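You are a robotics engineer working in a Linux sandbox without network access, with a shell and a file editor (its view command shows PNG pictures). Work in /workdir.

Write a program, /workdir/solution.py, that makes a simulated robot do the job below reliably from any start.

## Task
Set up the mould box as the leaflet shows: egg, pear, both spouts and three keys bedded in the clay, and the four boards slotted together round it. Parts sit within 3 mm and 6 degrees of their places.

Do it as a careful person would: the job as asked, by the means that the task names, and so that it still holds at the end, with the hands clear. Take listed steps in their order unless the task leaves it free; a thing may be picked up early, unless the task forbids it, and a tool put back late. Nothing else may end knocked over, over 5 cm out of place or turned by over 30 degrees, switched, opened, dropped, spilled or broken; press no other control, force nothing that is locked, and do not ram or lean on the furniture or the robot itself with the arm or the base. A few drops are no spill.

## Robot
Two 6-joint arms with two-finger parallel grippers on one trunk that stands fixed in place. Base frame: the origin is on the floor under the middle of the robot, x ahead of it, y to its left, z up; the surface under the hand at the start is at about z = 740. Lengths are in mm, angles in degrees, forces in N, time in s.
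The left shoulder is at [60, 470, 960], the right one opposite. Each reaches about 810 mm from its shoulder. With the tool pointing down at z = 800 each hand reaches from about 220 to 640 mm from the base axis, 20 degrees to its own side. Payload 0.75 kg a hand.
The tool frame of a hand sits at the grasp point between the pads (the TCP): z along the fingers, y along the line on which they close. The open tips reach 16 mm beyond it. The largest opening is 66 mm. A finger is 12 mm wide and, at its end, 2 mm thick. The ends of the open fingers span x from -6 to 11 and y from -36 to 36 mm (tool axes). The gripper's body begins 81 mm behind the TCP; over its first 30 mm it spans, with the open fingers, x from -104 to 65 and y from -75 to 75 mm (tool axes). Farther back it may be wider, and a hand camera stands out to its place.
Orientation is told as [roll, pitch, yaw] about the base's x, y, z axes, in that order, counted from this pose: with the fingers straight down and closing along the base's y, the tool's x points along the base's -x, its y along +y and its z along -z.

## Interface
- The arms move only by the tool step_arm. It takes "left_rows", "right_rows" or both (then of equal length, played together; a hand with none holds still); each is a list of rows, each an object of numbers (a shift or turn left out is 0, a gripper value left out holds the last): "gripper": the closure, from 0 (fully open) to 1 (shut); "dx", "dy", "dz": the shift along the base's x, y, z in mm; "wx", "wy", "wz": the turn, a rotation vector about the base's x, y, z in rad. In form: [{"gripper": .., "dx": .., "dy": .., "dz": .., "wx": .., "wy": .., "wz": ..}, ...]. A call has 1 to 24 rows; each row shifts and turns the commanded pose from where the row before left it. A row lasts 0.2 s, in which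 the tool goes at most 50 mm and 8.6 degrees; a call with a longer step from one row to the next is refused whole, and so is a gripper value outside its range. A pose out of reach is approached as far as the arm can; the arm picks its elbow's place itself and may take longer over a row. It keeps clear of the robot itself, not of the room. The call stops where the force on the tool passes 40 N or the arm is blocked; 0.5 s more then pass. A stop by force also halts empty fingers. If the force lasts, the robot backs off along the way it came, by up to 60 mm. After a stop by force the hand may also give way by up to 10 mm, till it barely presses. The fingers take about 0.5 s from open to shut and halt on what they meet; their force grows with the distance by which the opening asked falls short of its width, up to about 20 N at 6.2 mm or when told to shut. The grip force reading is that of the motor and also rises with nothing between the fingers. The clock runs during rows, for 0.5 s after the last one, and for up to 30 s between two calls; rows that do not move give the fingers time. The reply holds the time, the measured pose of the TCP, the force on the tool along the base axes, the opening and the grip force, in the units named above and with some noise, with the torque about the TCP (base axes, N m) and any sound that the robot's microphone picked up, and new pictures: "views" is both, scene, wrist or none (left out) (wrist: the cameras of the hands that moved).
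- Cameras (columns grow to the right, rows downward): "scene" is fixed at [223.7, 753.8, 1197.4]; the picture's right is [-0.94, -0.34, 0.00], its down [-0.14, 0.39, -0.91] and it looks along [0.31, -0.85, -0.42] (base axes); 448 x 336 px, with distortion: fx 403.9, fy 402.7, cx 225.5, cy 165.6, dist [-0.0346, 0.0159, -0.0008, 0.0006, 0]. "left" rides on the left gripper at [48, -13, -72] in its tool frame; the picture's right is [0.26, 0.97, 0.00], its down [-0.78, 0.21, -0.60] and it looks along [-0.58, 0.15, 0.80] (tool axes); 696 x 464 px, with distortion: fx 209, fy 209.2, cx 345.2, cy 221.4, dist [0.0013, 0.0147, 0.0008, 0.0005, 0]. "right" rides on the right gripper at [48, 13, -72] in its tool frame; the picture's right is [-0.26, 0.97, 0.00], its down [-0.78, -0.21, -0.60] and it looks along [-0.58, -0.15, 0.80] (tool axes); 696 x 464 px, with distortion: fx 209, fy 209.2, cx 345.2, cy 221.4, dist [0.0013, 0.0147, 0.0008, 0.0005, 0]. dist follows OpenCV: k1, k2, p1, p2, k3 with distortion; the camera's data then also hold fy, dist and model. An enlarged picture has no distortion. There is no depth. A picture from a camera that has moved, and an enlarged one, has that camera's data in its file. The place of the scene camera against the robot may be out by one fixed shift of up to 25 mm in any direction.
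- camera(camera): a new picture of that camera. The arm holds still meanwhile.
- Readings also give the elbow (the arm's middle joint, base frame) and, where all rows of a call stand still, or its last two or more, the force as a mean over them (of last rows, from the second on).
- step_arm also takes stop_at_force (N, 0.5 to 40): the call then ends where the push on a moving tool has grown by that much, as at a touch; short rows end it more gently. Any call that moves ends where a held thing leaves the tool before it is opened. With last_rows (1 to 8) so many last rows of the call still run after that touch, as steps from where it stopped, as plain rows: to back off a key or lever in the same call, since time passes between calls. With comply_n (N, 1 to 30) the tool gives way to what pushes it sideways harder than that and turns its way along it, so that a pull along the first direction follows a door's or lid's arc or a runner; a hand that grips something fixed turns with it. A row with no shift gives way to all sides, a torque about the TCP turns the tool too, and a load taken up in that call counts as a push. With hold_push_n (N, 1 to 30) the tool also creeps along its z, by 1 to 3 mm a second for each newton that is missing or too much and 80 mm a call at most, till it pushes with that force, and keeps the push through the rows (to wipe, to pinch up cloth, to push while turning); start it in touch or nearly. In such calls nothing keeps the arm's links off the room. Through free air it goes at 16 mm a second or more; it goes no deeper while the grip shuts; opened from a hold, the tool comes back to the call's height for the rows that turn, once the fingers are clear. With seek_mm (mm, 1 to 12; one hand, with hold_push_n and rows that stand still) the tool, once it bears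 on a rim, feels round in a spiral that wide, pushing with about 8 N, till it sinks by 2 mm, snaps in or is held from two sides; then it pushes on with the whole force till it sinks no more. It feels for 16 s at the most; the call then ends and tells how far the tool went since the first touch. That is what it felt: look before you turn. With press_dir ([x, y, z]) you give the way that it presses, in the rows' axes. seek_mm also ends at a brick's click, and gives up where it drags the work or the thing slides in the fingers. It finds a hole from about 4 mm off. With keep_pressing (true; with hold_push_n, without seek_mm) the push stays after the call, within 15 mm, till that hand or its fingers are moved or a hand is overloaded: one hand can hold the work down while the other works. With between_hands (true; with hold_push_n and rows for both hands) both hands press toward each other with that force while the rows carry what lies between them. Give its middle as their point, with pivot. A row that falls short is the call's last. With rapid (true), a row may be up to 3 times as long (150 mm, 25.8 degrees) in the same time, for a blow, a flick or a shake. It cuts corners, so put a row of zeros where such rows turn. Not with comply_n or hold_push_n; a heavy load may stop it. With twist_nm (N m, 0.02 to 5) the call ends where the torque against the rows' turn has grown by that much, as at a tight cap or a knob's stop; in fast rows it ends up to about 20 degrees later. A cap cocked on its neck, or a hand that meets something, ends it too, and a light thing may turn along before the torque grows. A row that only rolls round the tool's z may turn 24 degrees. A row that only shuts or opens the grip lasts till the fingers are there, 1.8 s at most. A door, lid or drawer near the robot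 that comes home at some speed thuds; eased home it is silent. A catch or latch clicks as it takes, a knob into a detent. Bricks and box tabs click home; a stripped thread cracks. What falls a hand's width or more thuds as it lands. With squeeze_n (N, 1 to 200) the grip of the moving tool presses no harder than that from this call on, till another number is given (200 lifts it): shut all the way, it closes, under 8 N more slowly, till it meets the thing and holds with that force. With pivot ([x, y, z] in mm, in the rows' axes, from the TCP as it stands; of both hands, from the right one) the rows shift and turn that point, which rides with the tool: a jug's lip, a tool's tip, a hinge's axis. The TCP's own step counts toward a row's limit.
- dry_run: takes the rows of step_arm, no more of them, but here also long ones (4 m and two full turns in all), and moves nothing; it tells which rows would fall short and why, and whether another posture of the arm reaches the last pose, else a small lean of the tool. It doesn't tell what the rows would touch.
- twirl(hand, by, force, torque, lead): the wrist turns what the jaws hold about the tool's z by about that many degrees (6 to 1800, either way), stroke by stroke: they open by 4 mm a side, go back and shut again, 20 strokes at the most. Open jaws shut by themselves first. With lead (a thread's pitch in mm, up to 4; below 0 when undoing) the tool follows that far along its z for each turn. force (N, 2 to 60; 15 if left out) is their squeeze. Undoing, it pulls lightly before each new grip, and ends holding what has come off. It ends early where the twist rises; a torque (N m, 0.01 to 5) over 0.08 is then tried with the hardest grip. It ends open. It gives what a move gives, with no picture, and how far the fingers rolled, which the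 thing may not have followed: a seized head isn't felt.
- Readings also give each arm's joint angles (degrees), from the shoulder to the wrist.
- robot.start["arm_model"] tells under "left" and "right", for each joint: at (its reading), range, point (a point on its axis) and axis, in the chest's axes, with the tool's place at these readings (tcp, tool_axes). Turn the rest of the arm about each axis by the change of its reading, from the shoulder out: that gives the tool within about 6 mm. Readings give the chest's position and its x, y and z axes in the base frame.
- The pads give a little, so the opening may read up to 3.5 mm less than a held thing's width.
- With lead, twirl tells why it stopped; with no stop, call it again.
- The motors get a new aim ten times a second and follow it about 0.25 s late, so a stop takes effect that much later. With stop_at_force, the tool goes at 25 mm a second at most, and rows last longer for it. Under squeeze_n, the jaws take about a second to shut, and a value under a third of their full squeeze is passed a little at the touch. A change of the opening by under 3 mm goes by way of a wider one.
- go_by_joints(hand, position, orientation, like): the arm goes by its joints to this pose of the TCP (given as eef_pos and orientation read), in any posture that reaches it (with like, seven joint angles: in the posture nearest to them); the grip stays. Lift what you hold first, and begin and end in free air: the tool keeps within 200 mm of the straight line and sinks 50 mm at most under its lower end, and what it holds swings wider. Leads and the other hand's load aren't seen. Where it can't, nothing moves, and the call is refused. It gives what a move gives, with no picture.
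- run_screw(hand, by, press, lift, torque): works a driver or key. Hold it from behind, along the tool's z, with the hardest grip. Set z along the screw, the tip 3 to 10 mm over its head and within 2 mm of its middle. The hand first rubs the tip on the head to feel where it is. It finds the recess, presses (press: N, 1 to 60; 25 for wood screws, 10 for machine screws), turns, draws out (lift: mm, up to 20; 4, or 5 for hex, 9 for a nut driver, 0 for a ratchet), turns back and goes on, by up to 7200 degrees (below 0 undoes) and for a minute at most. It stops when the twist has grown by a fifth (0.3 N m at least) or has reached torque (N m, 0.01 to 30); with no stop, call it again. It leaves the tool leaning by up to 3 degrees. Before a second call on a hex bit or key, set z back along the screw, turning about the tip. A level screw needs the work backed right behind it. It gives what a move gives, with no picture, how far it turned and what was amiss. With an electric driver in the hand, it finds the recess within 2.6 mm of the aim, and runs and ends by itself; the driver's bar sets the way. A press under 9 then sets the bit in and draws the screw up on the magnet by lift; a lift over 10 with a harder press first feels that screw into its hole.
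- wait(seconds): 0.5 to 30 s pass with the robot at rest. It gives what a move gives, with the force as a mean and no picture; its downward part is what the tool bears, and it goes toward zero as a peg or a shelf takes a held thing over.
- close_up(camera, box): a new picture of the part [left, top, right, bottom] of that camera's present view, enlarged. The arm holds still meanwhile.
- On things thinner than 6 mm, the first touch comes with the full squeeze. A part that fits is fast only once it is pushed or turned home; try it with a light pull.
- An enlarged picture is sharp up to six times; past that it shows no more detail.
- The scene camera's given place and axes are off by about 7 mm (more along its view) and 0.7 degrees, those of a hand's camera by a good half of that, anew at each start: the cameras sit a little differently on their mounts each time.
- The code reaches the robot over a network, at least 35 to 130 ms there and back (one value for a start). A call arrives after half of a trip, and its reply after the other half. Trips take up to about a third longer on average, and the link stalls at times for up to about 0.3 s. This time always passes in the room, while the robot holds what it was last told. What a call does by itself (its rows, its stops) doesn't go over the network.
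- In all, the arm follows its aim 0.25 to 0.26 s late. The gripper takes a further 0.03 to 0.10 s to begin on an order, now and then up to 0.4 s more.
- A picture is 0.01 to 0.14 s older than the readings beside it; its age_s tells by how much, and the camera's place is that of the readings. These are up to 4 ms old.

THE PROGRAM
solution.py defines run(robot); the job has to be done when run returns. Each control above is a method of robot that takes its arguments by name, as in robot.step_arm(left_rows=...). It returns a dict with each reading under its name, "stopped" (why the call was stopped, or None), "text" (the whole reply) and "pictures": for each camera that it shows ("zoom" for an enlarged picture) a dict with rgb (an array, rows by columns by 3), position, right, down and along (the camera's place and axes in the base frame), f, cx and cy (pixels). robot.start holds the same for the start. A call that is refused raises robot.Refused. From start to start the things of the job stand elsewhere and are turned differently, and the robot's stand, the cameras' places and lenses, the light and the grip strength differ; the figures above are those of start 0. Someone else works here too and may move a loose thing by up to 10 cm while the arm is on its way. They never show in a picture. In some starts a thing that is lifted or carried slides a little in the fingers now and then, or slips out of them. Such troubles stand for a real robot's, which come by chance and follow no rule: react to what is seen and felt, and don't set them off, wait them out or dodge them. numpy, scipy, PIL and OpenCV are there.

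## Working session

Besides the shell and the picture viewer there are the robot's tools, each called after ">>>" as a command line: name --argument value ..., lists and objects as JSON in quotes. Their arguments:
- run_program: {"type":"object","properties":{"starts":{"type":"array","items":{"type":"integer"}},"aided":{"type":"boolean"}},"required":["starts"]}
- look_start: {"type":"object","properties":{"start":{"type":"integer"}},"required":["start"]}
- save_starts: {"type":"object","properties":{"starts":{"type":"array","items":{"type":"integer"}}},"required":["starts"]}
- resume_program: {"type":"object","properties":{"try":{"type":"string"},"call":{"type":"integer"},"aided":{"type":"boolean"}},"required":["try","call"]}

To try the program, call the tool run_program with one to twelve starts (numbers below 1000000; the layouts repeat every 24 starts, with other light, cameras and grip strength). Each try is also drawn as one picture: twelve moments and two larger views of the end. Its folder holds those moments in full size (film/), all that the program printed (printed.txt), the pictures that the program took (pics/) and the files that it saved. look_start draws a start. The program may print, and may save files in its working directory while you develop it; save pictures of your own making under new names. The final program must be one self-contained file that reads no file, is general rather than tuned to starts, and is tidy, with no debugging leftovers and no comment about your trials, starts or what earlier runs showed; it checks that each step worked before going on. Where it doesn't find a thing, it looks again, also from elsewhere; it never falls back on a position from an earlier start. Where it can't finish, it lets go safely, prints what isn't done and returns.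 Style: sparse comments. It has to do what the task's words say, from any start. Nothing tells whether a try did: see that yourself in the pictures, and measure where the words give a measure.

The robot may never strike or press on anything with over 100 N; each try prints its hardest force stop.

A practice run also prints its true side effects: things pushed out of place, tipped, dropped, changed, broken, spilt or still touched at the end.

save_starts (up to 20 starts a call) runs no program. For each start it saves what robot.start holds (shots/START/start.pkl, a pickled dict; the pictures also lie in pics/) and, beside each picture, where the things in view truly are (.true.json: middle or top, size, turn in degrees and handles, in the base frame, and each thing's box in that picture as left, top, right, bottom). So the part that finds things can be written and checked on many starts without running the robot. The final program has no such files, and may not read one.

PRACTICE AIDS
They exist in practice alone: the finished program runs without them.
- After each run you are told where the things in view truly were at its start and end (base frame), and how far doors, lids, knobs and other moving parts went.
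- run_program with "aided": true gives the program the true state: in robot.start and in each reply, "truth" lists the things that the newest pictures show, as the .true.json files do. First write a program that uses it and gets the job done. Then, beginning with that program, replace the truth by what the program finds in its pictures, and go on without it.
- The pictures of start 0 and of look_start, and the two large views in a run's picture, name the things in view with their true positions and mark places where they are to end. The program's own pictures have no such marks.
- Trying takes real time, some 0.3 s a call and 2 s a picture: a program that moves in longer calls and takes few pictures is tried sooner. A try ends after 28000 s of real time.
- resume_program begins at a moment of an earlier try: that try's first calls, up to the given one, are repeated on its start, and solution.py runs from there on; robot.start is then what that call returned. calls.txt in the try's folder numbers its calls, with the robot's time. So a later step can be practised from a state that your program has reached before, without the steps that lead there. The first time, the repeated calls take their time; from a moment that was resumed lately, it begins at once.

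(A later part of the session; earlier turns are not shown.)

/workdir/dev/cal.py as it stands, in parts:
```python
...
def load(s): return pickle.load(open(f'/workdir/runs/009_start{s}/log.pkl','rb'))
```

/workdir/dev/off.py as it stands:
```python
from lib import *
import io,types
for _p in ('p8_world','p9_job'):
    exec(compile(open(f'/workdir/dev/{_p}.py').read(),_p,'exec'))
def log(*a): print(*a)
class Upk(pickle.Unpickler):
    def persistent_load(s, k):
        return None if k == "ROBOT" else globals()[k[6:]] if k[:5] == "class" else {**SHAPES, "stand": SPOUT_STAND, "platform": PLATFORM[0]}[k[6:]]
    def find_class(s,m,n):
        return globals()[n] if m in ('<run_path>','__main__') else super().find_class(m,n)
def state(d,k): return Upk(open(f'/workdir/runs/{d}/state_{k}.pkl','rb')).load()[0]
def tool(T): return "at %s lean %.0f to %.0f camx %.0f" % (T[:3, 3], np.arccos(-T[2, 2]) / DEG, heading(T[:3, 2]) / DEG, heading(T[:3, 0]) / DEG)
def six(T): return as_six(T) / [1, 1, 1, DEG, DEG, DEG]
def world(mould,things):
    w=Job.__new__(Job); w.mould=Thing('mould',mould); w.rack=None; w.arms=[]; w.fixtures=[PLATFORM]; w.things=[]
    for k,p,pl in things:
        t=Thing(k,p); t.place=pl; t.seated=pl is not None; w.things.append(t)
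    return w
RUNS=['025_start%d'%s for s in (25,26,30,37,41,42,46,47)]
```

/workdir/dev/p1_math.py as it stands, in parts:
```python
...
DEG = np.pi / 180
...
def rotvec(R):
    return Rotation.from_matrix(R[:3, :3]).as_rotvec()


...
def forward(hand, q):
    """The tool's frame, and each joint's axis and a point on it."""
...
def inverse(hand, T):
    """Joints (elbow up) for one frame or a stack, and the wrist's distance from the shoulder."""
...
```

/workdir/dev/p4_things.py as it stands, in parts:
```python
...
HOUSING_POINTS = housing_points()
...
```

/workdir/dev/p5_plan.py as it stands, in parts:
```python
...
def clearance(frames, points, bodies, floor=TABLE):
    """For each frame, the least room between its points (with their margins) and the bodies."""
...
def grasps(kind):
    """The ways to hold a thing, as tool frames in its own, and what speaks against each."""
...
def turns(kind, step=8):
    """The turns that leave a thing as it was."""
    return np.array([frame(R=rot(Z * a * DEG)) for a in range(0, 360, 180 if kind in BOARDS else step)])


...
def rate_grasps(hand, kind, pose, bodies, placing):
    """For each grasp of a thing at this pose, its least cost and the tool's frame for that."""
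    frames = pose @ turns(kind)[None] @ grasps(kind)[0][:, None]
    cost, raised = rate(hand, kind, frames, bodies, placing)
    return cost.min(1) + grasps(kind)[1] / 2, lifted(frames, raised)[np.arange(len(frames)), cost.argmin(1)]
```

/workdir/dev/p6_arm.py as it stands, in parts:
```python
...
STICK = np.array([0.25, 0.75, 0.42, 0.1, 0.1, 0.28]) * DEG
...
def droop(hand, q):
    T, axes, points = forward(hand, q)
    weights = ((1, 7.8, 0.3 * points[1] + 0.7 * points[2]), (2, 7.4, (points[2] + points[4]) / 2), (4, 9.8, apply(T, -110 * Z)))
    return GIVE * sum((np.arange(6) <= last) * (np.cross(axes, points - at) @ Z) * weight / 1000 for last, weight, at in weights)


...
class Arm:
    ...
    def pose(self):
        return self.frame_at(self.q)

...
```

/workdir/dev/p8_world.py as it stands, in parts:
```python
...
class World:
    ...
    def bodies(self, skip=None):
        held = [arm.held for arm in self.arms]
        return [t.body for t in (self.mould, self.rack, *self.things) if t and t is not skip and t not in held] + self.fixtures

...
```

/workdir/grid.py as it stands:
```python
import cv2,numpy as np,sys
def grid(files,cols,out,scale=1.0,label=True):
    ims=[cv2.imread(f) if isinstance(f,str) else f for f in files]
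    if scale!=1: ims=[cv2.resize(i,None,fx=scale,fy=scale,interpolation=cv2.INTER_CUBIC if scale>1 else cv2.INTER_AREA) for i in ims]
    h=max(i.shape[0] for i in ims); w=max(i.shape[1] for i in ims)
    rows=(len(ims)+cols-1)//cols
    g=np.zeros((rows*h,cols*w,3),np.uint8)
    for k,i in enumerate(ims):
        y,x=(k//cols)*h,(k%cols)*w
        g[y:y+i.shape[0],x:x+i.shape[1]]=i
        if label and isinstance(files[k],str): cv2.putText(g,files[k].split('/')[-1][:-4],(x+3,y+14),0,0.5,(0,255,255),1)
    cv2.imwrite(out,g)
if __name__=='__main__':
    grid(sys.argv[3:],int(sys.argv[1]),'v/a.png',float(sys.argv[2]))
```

```bash
cd /workdir/dev; cat > an_fric3.py <<'EOF'
from off import *
d,hand=sys.argv[1],sys.argv[2]; a,b,st=map(int,sys.argv[3:6])
M=pickle.load(open(f'/workdir/runs/{d}/moves.pkl','rb'))
np.set_printoptions(precision=1)
for m in [m for m in M if m[1]==hand and a<=m[0]<=b][::st]:
    aimq=inverse(hand,m[2])[0]; q=m[3]
    exp=forward(hand,q-droop(hand,q)+m[5]*STICK)[0]
    print(m[0],"q",np.round(q/DEG).astype(int),"span %.0f"%inverse(hand,m[2])[1],"unexplained",(aimq-(q-droop(hand,q)+m[5]*STICK))/DEG,"cart",m[2][:3,3]-exp[:3,3],rotvec(m[2][:3,:3]@exp[:3,:3].T)/DEG)
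EOF
python3 an_fric3.py 025_start46 right 0 160 2; grep -c . ../runs/025_start46/calls.txt; sed -n 1,12p ../runs/025_start46/calls.txt | cut -c1-300
```

```text
1 q [  5 -25  98  -2  91   5] span 443 unexplained [-0.3  0.6 -0.3  0.3  0.2  0.1] cart [ 1.7  0.1 -1.1] [ 0.3  0.5 -0.2]
11 q [  5 -25  98  -1  92   5] span 443 unexplained [-0.1  0.3  0.3  0.1 -0.1 -0.3] cart [ 0.8  0.1 -3.2] [-0.   0.5  0.2]
26 q [31 27 92 38 31 80] span 461 unexplained [-0.1 -0.2  0.5  0.6 -0.2 -0.4] cart [-1.1 -1.  -0.3] [ 0.2  0.1 -0.1]
30 q [ 45  30  78 -10  45 158] span 505 unexplained [-0.1 -0.2  0.2  0.5  0.1 -0.6] cart [-0.8 -1.1 -0.1] [-0.   0.3  0.2]
35 q [  6 -24  97  -2  93   8] span 446 unexplained [-0.3  0.5  0.2  0.   0.1 -0.4] cart [ 1.4 -1.1 -3.4] [-0.2  0.7  0.1]
47 q [50 29 66  0 86 52] span 539 unexplained [-0.1 -0.2  0.2 -0.   0.1 -0.2] cart [ 0.  -1.6  0.5] [-0.1  0.   0.1]
52 q [ 40  45  64  17  58 131] span 546 unexplained [-0.2 -0.1  0.2  0.1  0.   0.1] cart [ 0.4 -1.5 -0.4] [-0.   0.2 -0.2]
55 q [ 45  60  38  15  66 138] span 590 unexplained [-0.  -0.1  0.4  0.3 -0.1  0.1] cart [-1.4 -0.4 -1.3] [-0.   0.4 -0.1]
57 q [ 45  66  33  15  66 139] span 596 unexplained [ 0.  -0.   0.2 -0.  -0.1  0.2] cart [-0.4 -0.  -0.9] [-0.1  0.1 -0.2]
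60 q [ 46  62  40  13  61 141] span 586 unexplained [3.  0.3 0.9 1.1 0.7 0.2] cart [-33.1  18.8  -8.3] [-0.6  2.1  2.8]
64 q [  3 -24  96   1  93   8] span 446 unexplained [ 2.3  0.2  0.8 -2.9 -0.3 -0.1] cart [ 0.5  0.4 -5. ] [-2.9  0.4  1.4]
92 q [ 21  52  61 -17  41 149] span 556 unexplained [-0.4  0.6 -1.9  3.1  2.8 -5.4] cart [-1.7 -0.6 -0.7] [-0.8  2.3  2.5]
94 q [ 21  54  59 -17  41 149] span 562 unexplained [-0.4  0.9 -2.3  3.1  3.  -5.1] cart [-1.3 -0.3 -1.3] [-0.6  2.3  2.1]
96 q [ 20  60  52 -17  41 148] span 575 unexplained [-0.5  1.  -2.5  3.3  3.1 -5.4] cart [-1.2 -1.3 -1.4] [-0.6  2.4  2.3]
100 q [ 33  25 113  28  46  76] span 390 unexplained [ 0.   0.9 -1.7 -1.4  2.9 -1. ] cart [-1.3 -0.5 -0. ] [-0.7  1.3  2.8]
103 q [ 32  28 112  29  46  73] span 394 unexplained [ 0.2  0.8 -1.8 -1.8  2.9 -0.3] cart [-1.3 -0.   0.9] [-0.9  1.1  2.8]
106 q [ 32  27 112  30  46  73] span 391 unexplained [ 0.1  0.8 -1.4 -1.5  2.5 -1.1] cart [-1.8 -0.8 -0.8] [-0.8  0.9  3.1]
109 q [ 60  29 100 -25  66 -40] span 423 unexplained [ 0.7 -1.2  2.5 -1.9 -2.8 -0.2] cart [-1.8 -0.5 -0.9] [ 0.7 -1.1  3.1]
112 q [ 61  32 103 -31  63 -37] span 414 unexplained [ 0.6 -1.1  2.3 -2.1 -2.5 -0.2] cart [-1.4 -0.5 -0.4] [ 0.5 -0.8  3.2]
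115 q [ 59  31 104 -31  63 -38] span 414 unexplained [ 0.7 -1.4  2.6 -2.  -3.  -0.4] cart [-2.1 -0.  -0.1] [ 0.8 -0.8  3.5]
123 q [ 39  61  46  33  37 113] span 583 unexplained [-0.4  0.9 -2.7 -0.1  3.9 -1.6] cart [-1.8 -0.3  2.1] [-1.   0.5  2.8]
125 q [ 38  61  46  33  37 112] span 583 unexplained [-0.3  1.1 -2.7 -0.1  4.1 -1.7] cart [-3.1 -0.4 -0.5] [-1.2  0.6  3. ]
127 q [ 38  62  46  32  37 113] span 583 unexplained [-0.4  0.8 -2.4  0.2  3.7 -1.9] cart [-2.7 -0.4  0.9] [-1.   0.5  2.9]
129 q [ 38  62  46  33  37 112] span 583 unexplained [-0.2  0.9 -2.4 -0.2  3.6 -1.8] cart [-3.1  0.2 -0.2] [-1.2  0.3  3. ]
132 q [ 38  60  50  34  34 111] span 576 unexplained [-0.7  0.3 -1.4  0.4  3.3 -2.3] cart [-1.  -3.4  1.8] [-1.   0.4  2.6]
137 q [-3 35 88 29 59 71] span 480 unexplained [ 0.3  0.6 -1.2 -1.6  2.6 -1.2] cart [-4.6  0.6 -0.8] [-0.7  1.2  3.2]
140 q [-1 38 88 29 56 69] span 480 unexplained [ 0.1  0.8 -1.6 -1.8  2.9 -0.9] cart [-3.7 -0.7 -0.9] [-0.6  1.5  3.1]
143 q [ 1 38 89 30 55 71] span 479 unexplained [ 0.2  0.6 -1.7 -1.7  2.8 -0.9] cart [-2.  -0.2  1.1] [-0.7  1.   3. ]
149 q [ 40  55  59  42  39 116] span 559 unexplained [-0.5  1.  -1.8  0.6  3.7 -2.7] cart [-3.7 -0.6 -1.6] [-0.3  0.6  3.5]
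151 q [ 40  55  59  42  39 115] span 560 unexplained [-0.4  0.8 -1.9  0.3  3.5 -2.3] cart [-3.   0.2  0.6] [-0.3  0.3  3.4]
153 q [ 40  55  59  42  39 115] span 560 unexplained [-0.6  1.  -2.2  0.5  3.6 -2.3] cart [-1.5 -0.5  0.8] [-0.1  0.5  3.2]
155 q [ 40  56  58  42  39 116] span 560 unexplained [-0.6  0.9 -1.8  1.1  3.3 -3.1] cart [-2.1 -0.3  0.3] [0.1 0.2 3.4]
157 q [ 40  56  58  42  39 115] span 560 unexplained [-0.7  0.5 -1.9  0.5  3.6 -2.4] cart [-0.6 -1.6  3.9] [-0.1  0.2  3.1]
474
1 3.5 s step_arm
2 4.2 s go_by_joints
3 6.8 s step_arm
4 7.6 s go_by_joints
5 7.7 s close_up
6 7.9 s camera
7 11.1 s step_arm
8 11.2 s close_up
9 11.4 s camera
10 11.5 s camera
11 15.5 s step_arm
12 19.1 s step_arm
```

```bash
cd /workdir; sed -n 54,70p runs/025_start46/calls.txt; ./L 025_start46 "." 50 70 300; cat runs/025_start46/printed.txt; grep -c go_by runs/025_*/calls.txt; python3 dev/an_fric3.py 025_start46 right 56 92 1 2>&1 | tail -12
```

```text
54 107.0 s step_arm
55 109.2 s step_arm
56 111.4 s step_arm
57 113.4 s step_arm
58 115.5 s step_arm
59 117.4 s step_arm
60 119.4 s step_arm
61 121.2 s step_arm
62 123.6 s step_arm
63 129.3 s step_arm
64 130.7 s step_arm
65 136.1 s step_arm
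66 136.2 s camera
67 137.6 s step_arm
68 139.8 s step_arm
69 142.0 s step_arm
70 144.1 s step_arm
 51 96 part key 0.99 48.17 [ 448.4 -464. 753.1] -141.85 89.95
 51 96 checkpoint a
 51 96 draw mould 0 0.00 0 20.11
 51 96 draw mould 38 0.00 8 20.11
 51 96 draw mould 38 -20.00 6 20.11
 51 96 draw mould 38 20.00 10 20.11
 51 96 draw mould 80 0.00 17 20.11
 51 96 draw mould 80 -20.00 11 18.17
 51 96 draw mould 80 20.00 15 18.17
 51 96 draw mould 120 0.00 20 18.17
 51 96 draw mould 120 -20.00 18 18.17
 51 96 draw mould 120 20.00 22 18.17
 53 102 mould right 0.33 1199.79 [ 1.9 2.2 1.7 -0. -0.2 -0.4]
 53 102 mould right 0.99 1073.94 [ 1.5 -60.8 2.3 -0.9 -0.2 -0.1]
 53 102 mould right 0.99 1073.92 [ 1.5 -60.8 2.2 -0.9 -0.2 -0.2]
 56 111 arrive True [ 1.9 -0.6 0.9] [1. 0.3 0.6] way [ 1. 1. -1. -1. -1. 1.] trim [-0.06, -0.07, 0.27, 0.15, -0.02, 0.06]
 58 116 slide right at [486.6 24. 795.5] lean 21 to 84 camx 84 to [414.5 58.7 795.5] gap 19.50
 60 119 slid ([14.4, -9.4, 1.7], [9. , 5.6, -1.5]) ([27.4, -16.4, 6.7], [16. , 6.6, -1. ]) gap 16.80
 60 119 TROUBLE something is in the way
 62 124 draw mould 0 0.00 0 44.26
 62 124 draw mould 38 0.00 34 44.26
 62 124 draw mould 38 -20.00 66 44.26
 62 124 draw mould 38 20.00 6 19.93
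 62 124 draw mould 80 0.00 43 19.93
 62 124 draw mould 80 -20.00 101 19.93
 62 124 draw mould 80 20.00 15 19.93
 62 124 draw mould 120 0.00 46 19.93
 62 124 draw mould 120 -20.00 134 19.93
 62 124 draw mould 120 20.00 18 19.93
 66 136 mould left 0.79 1293.88 [ 0.2 -0. 0.8 0.5 -0. -0.4]
 68 140 arrive True [ 0.9 -0.1 0.8] way [-1. 1. -1. -1. -1. -1.] trim [0.08, -0.07, 0.24, -0.35, -0.08, 0.32]
 70 144 slide left at [487. 31.3 795.6] lean 31 to -96 camx 84 to [450.1 22.1 795.6] gap 18.80
Trying again: something is in the way
Trying again: the left arm stopped: stopped in row 6 (left hand): the held thing left the tool; the commanded pose is now the measured one
Trying again: the left arm stopped: stopped in row 6 (left hand): the held thing left the tool; the commanded pose is now the measured one
Left as it is: the left arm stopped: stopped in row 6 (left hand): the held thing left the tool; the commanded pose is now the measured one
Trying again: something is in the right hand's way
Trying again: the key doesn't go into its place
enough: the key doesn't go into its place
474 806.6 140 cpu 57
runs/025_start25/calls.txt:6
runs/025_start26/calls.txt:2
runs/025_start30/calls.txt:5
runs/025_start37/calls.txt:5
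runs/025_start41/calls.txt:2
runs/025_start42/calls.txt:2
runs/025_start46/calls.txt:4
runs/025_start47/calls.txt:2
56 q [ 45  61  38  15  66 139] span 590 unexplained [ 0.  -0.6  1.4  0.  -0.7  0. ] cart [-1.3 -1.  -1.4] [-0.1  0.1 -0.2]
57 q [ 45  66  33  15  66 139] span 596 unexplained [ 0.  -0.   0.2 -0.  -0.1  0.2] cart [-0.4 -0.  -0.9] [-0.1  0.1 -0.2]
59 q [ 45  64  38  14  62 140] span 590 unexplained [ 1.3  0.1  0.2  0.5  0.7 -0. ] cart [-14.9   8.7  -2.5] [-0.3  1.   1.4]
60 q [ 46  62  40  13  61 141] span 586 unexplained [3.  0.3 0.9 1.1 0.7 0.2] cart [-33.1  18.8  -8.3] [-0.6  2.1  2.8]
62 q [ 50  57  41  12  64 146] span 591 unexplained [-1.2  1.3 -2.7  2.2  3.  -3.3] cart [ 3.7 -4.3  0.6] [0.1 1.4 2.3]
64 q [  3 -24  96   1  93   8] span 446 unexplained [ 2.3  0.2  0.8 -2.9 -0.3 -0.1] cart [ 0.5  0.4 -5. ] [-2.9  0.4  1.4]
90 q [ 20  46  71 -15  32 146] span 532 unexplained [-0.5  0.4 -1.5  3.9  2.6 -6.2] cart [-1.4 -1.1 -1. ] [-0.8  2.1  2.5]
92 q [ 21  52  61 -17  41 149] span 556 unexplained [-0.4  0.6 -1.9  3.1  2.8 -5.4] cart [-1.7 -0.6 -0.7] [-0.8  2.3  2.5]
```

```bash
cd /workdir; for s in 25 26 47 42 41 30 37; do echo "#### $s"; ./L 025_start$s "=== plan|lower|TROUBLE|set [0-9]+ [a-z]+ False" 0 999 210 | sed 's/ miss (/ (/; s/\([0-9]\.[0-9]\)[0-9]\{5,\}/\1/g' | awk '/plan/{p=$5" "$6" "$7" "$9; next} /lower True/{next} {print p" | "$0}' | cut -c1-215; done
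```

```text
#### 25
 |  61 120 TROUBLE the left arm stopped: stopped in row 5 (left hand): the held thing left the tool; the commanded pose is now the measured one
 |  74 144 TROUBLE the left arm stopped: stopped in row 6 (left hand): the held thing left the tool; the commanded pose is now the measured one
 |  87 167 TROUBLE the left arm stopped: stopped in row 6 (left hand): the held thing left the tool; the commanded pose is now the measured one
0 egg left 4.19 | 123 246 TROUBLE the left arm stopped: stopped in row 10 (left hand): the held thing left the tool; the commanded pose is now the measured one
2 spout right 6.62 | 221 423 set 2 spout False 0.95 off [ 0.5 10.5 -2.7] turn 0.57 2
3 spout left 2.74 | 282 531 set 3 spout False 1.00 off [ 0. 1.9 -0.4] turn 0.57 2
5 key right 3.24 | 345 634 lower False ([-0.1, -0.4, -1.1], (0.2)) [0.2 1.3 1.5] [1.7 0.9 6.7] F [-4.9 -4.2 4.3]
6 key right 1.61 | 400 709 set 2 spout False 0.95 off [ 0.1 11.8 -2. ] turn 6.61 2
6 key right 1.61 | 401 709 set 3 spout False 0.91 off [ 0.3 12. -2.1] turn 7.62 2
8 long right 1.46 | 535 940 TROUBLE no way to bring the short to its place
#### 26
2 spout right 3.61 | 157 288 set 2 spout False 1.00 off [ 0.3 2.6 -0.8] turn 0.68 2
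3 spout right 6.53 | 203 367 set 3 spout False 0.97 off [ 0.1 10.8 -2.6] turn 1.23 2
5 key right 1.36 | 289 500 lower False ([0.8, -0.1, -0.6], (0.2)) [0.8 0.8 1.3] [1.2 0.7 6.6] F [-3.6 -5. 8.2]
6 key right 1.58 | 346 571 set 2 spout False 0.98 off [-0.5 12.3 -2.3] turn 8.68 2
6 key right 1.58 | 374 605 set 3 spout False 0.98 off [ 0.1 2.1 -1. ] turn 1.59 2
10 short left 4.12 | 591 984 lower False ([0.6, 0.1, 0.9], (0.2)) [0.2 0.1 1. ] [-0. 0.2 0.9] [-0.1 0.4 0.1] [ 0.5 0.3 -0.9] [ 0.4 0.4 -1.5] [1.7 0.3 1.6] [2.7 0.8 1.2] [ 2.8 -0.4 7.8] F [ 0.9 2.8 11.5]
10 short left 4.12 | 606 1007 lower False ([-0.2, -0.8, 1.5], (1.1)) [ 0.2 -0.5 0.2] [0.3 0.1 0.8] [ 0.5 0.3 -1.1] [ 0.1 0.7 -0.9] [ 0.2 -0.1 0.4] [-0.1 -0. 1.9] [ 0.9 -0.4 4.2] [2.1 0.4 2.3] [ 2.3 -0.3 7.8] F [
10 short left 4.12 | 621 1030 lower False ([-0.9, 0.5, -1.4], (0.3)) [0. 0.3 0.3] [ 0.1 0.3 -1.3] [-0.7 -0.5 0.3] [-0.5 -0.3 0.2] [-0.5 -0.3 0.8] [ 0.6 -0.3 -0.8] [1.3 0. 0.1] [2.2 0.4 0.4] [ 1.9 -0.3 6.8] F [-
10 short left 4.12 | 649 1072 set 10 short False 0.63 off [-0.5 -2.4 4.9] turn 0.88 1
10 short left 0.32 | 665 1104 TROUBLE the left arm stopped: stopped in row 8 (left hand): the held thing left the tool; the commanded pose is now the measured one
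10 short left 0.32 | 665 1104 TROUBLE no short was found
10 short left 0.32 | 665 1104 TROUBLE no short was found
10 short left 0.32 | 665 1104 TROUBLE no short was found
10 short left 0.32 | 665 1104 TROUBLE no short was found
#### 47
1 pear left 8.46 |  89 165 TROUBLE the pear doesn't show in the hand
1 pear left 3.74 | 112 214 TROUBLE the pear doesn't show in the hand
1 pear left 3.56 | 125 237 TROUBLE the pear is not where it was
2 spout right 3.58 | 213 393 set 2 spout False 0.98 off [-0.2 2.2 -0.6] turn 0.58 2
3 spout right 4.18 | 254 466 lower False ([-0.2, -1.4, -0.2], (2.1)) [0.7 0.4 4.4] [0.4 0.9 5.1] F [ 0.9 3.5 -0.5]
3 spout right 4.18 | 274 491 set 3 spout False 0.84 off [ 0.4 12.2 -1.9] turn 5.39 2
3 spout right 4.18 | 290 519 set 3 spout False 0.97 off [ 0.6 3.8 -0.9] turn 0.71 2
10 short left 0.37 | 576 1022 set 2 spout False 0.77 off [ 1.3 3.1 -0.4] turn 0.98 2
10 short left 0.37 | 581 1022 TROUBLE no hand can push there
10 short left 0.37 | 585 1027 set 2 spout False 0.90 off [ 1.9 2.8 -0.4] turn 0.66 2
10 short left 0.37 | 585 1027 TROUBLE no hand can push there
#### 42
2 spout right 2.28 | 129 214 set 2 spout False 0.99 off [-0.4 2.1 -0.5] turn 0.63 2
5 key right 1.55 | 230 354 TROUBLE no way to bring the key to its place
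5 key right 1.55 | 230 354 TROUBLE no way to bring the key to its place
5 key right 1.55 | 230 354 TROUBLE no way to bring the key to its place
5 key right 1.55 | 230 354 TROUBLE no way to bring the key to its place
5 key right 1.55 | 230 354 TROUBLE no way to bring the key to its place
#### 41
 |  89 182 TROUBLE no egg was found
1 pear right 11.30 | 165 329 TROUBLE a pose is out of the right arm's reach
2 spout right 22.64 | 228 428 set 2 spout False 0.85 off [-0.1 10.3 -2.5] turn 1.05 2
2 spout right 22.64 | 228 428 TROUBLE no hand can push there
2 spout right 22.64 | 232 431 set 2 spout False 0.92 off [-0.6 11.3 -2.7] turn 1.63 2
2 spout right 22.64 | 232 431 TROUBLE no hand can push there
2 spout right 22.64 | 236 433 set 2 spout False 0.91 off [-0.1 10.5 -2.6] turn 1.36 2
2 spout right 22.64 | 236 433 TROUBLE no hand can push there
#### 30
 |  63 120 TROUBLE the left arm stopped: stopped in row 5 (left hand): the held thing left the tool; the commanded pose is now the measured one
 |  76 143 TROUBLE the left arm stopped: stopped in row 6 (left hand): the held thing left the tool; the commanded pose is now the measured one
 |  90 168 TROUBLE the left arm stopped: stopped in row 4 (left hand): the held thing left the tool; the commanded pose is now the measured one
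2 spout right 7.58 | 195 355 set 2 spout False 0.97 off [-0.2 4. -0.9] turn 1.37 2
3 spout right 5.65 | 235 411 set 3 spout False 0.99 off [-0.1 10.7 -2.2] turn 1.17 2
5 key right 5.18 | 288 499 TROUBLE the key can't be put down as it is held
5 key right 5.19 | 302 528 TROUBLE the key has moved
#### 37
 |  60 124 TROUBLE the right arm stopped: stopped in row 6 (right hand): the held thing left the tool; the commanded pose is now the measured one
 |  72 144 TROUBLE the right arm stopped: stopped in row 6 (right hand): the held thing left the tool; the commanded pose is now the measured one
 |  84 166 TROUBLE the right arm stopped: stopped in row 6 (right hand): the held thing left the tool; the commanded pose is now the measured one
1 pear right 8.90 | 124 247 TROUBLE the pear can't be put down as it is held
2 spout right 12.02 | 165 317 TROUBLE the right arm stopped: stopped in row 4 (right hand): the held thing left the tool; the commanded pose is now the measured one
```

```bash
cd /workdir/dev; ls ../runs/025_start42/state*; cat > t_far.py <<'EOF'
from off import *
j=state('025_start42',6)
for t in j.things:
    if t.place is None and t.kind=='key':
        print(t.kind,six(t.pose))
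        for arm in j.arms:
            c,f=rate_grasps(arm.hand,'key',t.pose,j.bodies(t),False); print(arm.hand,c.min())
            frames=(t.pose@turns('key')[None]@grasps('key')[0][:,None]).reshape(-1,4,4)
            q,span=inverse(arm.hand,frames); lean=np.arccos(-frames[:,2,2])/DEG
            room=clearance(frames,HOUSING_POINTS,j.bodies(t))
            for lim in (45,50,55,60,65):
                ok=(lean<lim+.5)&(room>-3); k=np.where(ok,span,1e9).argmin(); print(lim,span[k],lean[k],room[k],q[k]/DEG)
EOF
python3 t_far.py; python3 - <<'EOF'
import json,glob
rows=[]
for f in sorted(glob.glob('/workdir/shots/*/pics/*scene.true.json'),key=lambda f:int(f.split('/')[3])):
    T=json.load(open(f)); T=T if isinstance(T,list) else T.get('things',T)
    for t in T:
        if t['name'] in('mould key','clay egg','clay pear','pouring spout'):
            x,y,z=t['centre']; d=min(((x-60)**2+(y-s*470)**2)**.5 for s in(1,-1))
            rows.append((round(d),f.split('/')[3],t['name'],round(x),round(y)))
print(sorted(rows)[::-1][:16])
EOF
```

```text
../runs/025_start42/state_0.pkl
../runs/025_start42/state_1.pkl
../runs/025_start42/state_2.pkl
../runs/025_start42/state_3.pkl
../runs/025_start42/state_4.pkl
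../runs/025_start42/state_5.pkl
../runs/025_start42/state_6.pkl
../runs/025_start42/state_a.pkl
key [ 742.66 -207.64  749.33  -19.74   91.1    18.42]
left inf
45 812.522608456512 45.34148366372808 2.3946463889667484 [-44.49  83.02  11.31  -3.05  40.4  105.64]
50 812.522608456512 45.34148366372808 2.3946463889667484 [-44.49  83.02  11.31  -3.05  40.4  105.64]
55 812.522608456512 45.34148366372808 2.3946463889667484 [-44.49  83.02  11.31  -3.05  40.4  105.64]
60 812.522608456512 45.34148366372808 2.3946463889667484 [-44.49  83.02  11.31  -3.05  40.4  105.64]
65 812.522608456512 45.34148366372808 2.3946463889667484 [-44.49  83.02  11.31  -3.05  40.4  105.64]
right inf
45 682.3351101561924 17.281146280622398 57.426538345268 [ 24.46  79.35  11.31 -12.23  77.02 179.84]
50 682.3351101561924 17.281146280622398 57.426538345268 [ 24.46  79.35  11.31 -12.23  77.02 179.84]
55 682.3351101561924 17.281146280622398 57.426538345268 [ 24.46  79.35  11.31 -12.23  77.02 179.84]
60 682.3351101561924 17.281146280622398 57.426538345268 [ 24.46  79.35  11.31 -12.23  77.02 179.84]
65 682.3351101561924 17.281146280622398 57.426538345268 [ 24.46  79.35  11.31 -12.23  77.02 179.84]
[(719, '18', 'mould key', 736, -224), (709, '20', 'mould key', 704, 174), (707, '20', 'clay egg', 686, -142), (700, '10', 'mould key', 637, -73), (700, '0', 'clay pear', 681, -148), (696, '2', 'clay egg', 687, -168), (695, '0', 'mould key', 648, 100), (691, '12', 'mould key', 620, -66), (687, '10', 'mould key', 649, 116), (685, '7', 'mould key', 627, 85), (676, '8', 'mould key', 673, -184), (674, '23', 'clay pear', 594, 58), (673, '8', 'mould key', 688, -228), (671, '15', 'mould key', 653, -155), (670, '7', 'mould key', 676, -207), (664, '22', 'clay egg', 695, -277)]
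```

```bash
cd /workdir; ./L 025_start42 "part key" 0 999; ls runs/025_start42/*key.jpg; python3 grid.py 3 0.62 runs/025_start42/o0[3-6]*key.jpg
```

```text
 48 90 part key 0.73 105.95 [ 742.7 -207.6 749.3] 24.18 -2.67
 49 90 part key 0.80 92.96 [ 682.3 -273.7 754.8] 1.87 89.66
 50 90 part key 1.00 74.62 [ 504.5 -385.3 753.9] -112.23 89.75
172 276 part key 1.00 74.91 [ 504.4 -384.9 755.7] 63.35 89.72
207 327 part key 1.00 71.60 [ 680.7 -274.8 754.9] 71.82 89.82
runs/025_start42/o048_key.jpg
runs/025_start42/o049_key.jpg
runs/025_start42/o050_key.jpg
runs/025_start42/o172_key.jpg
runs/025_start42/o207_key.jpg
```

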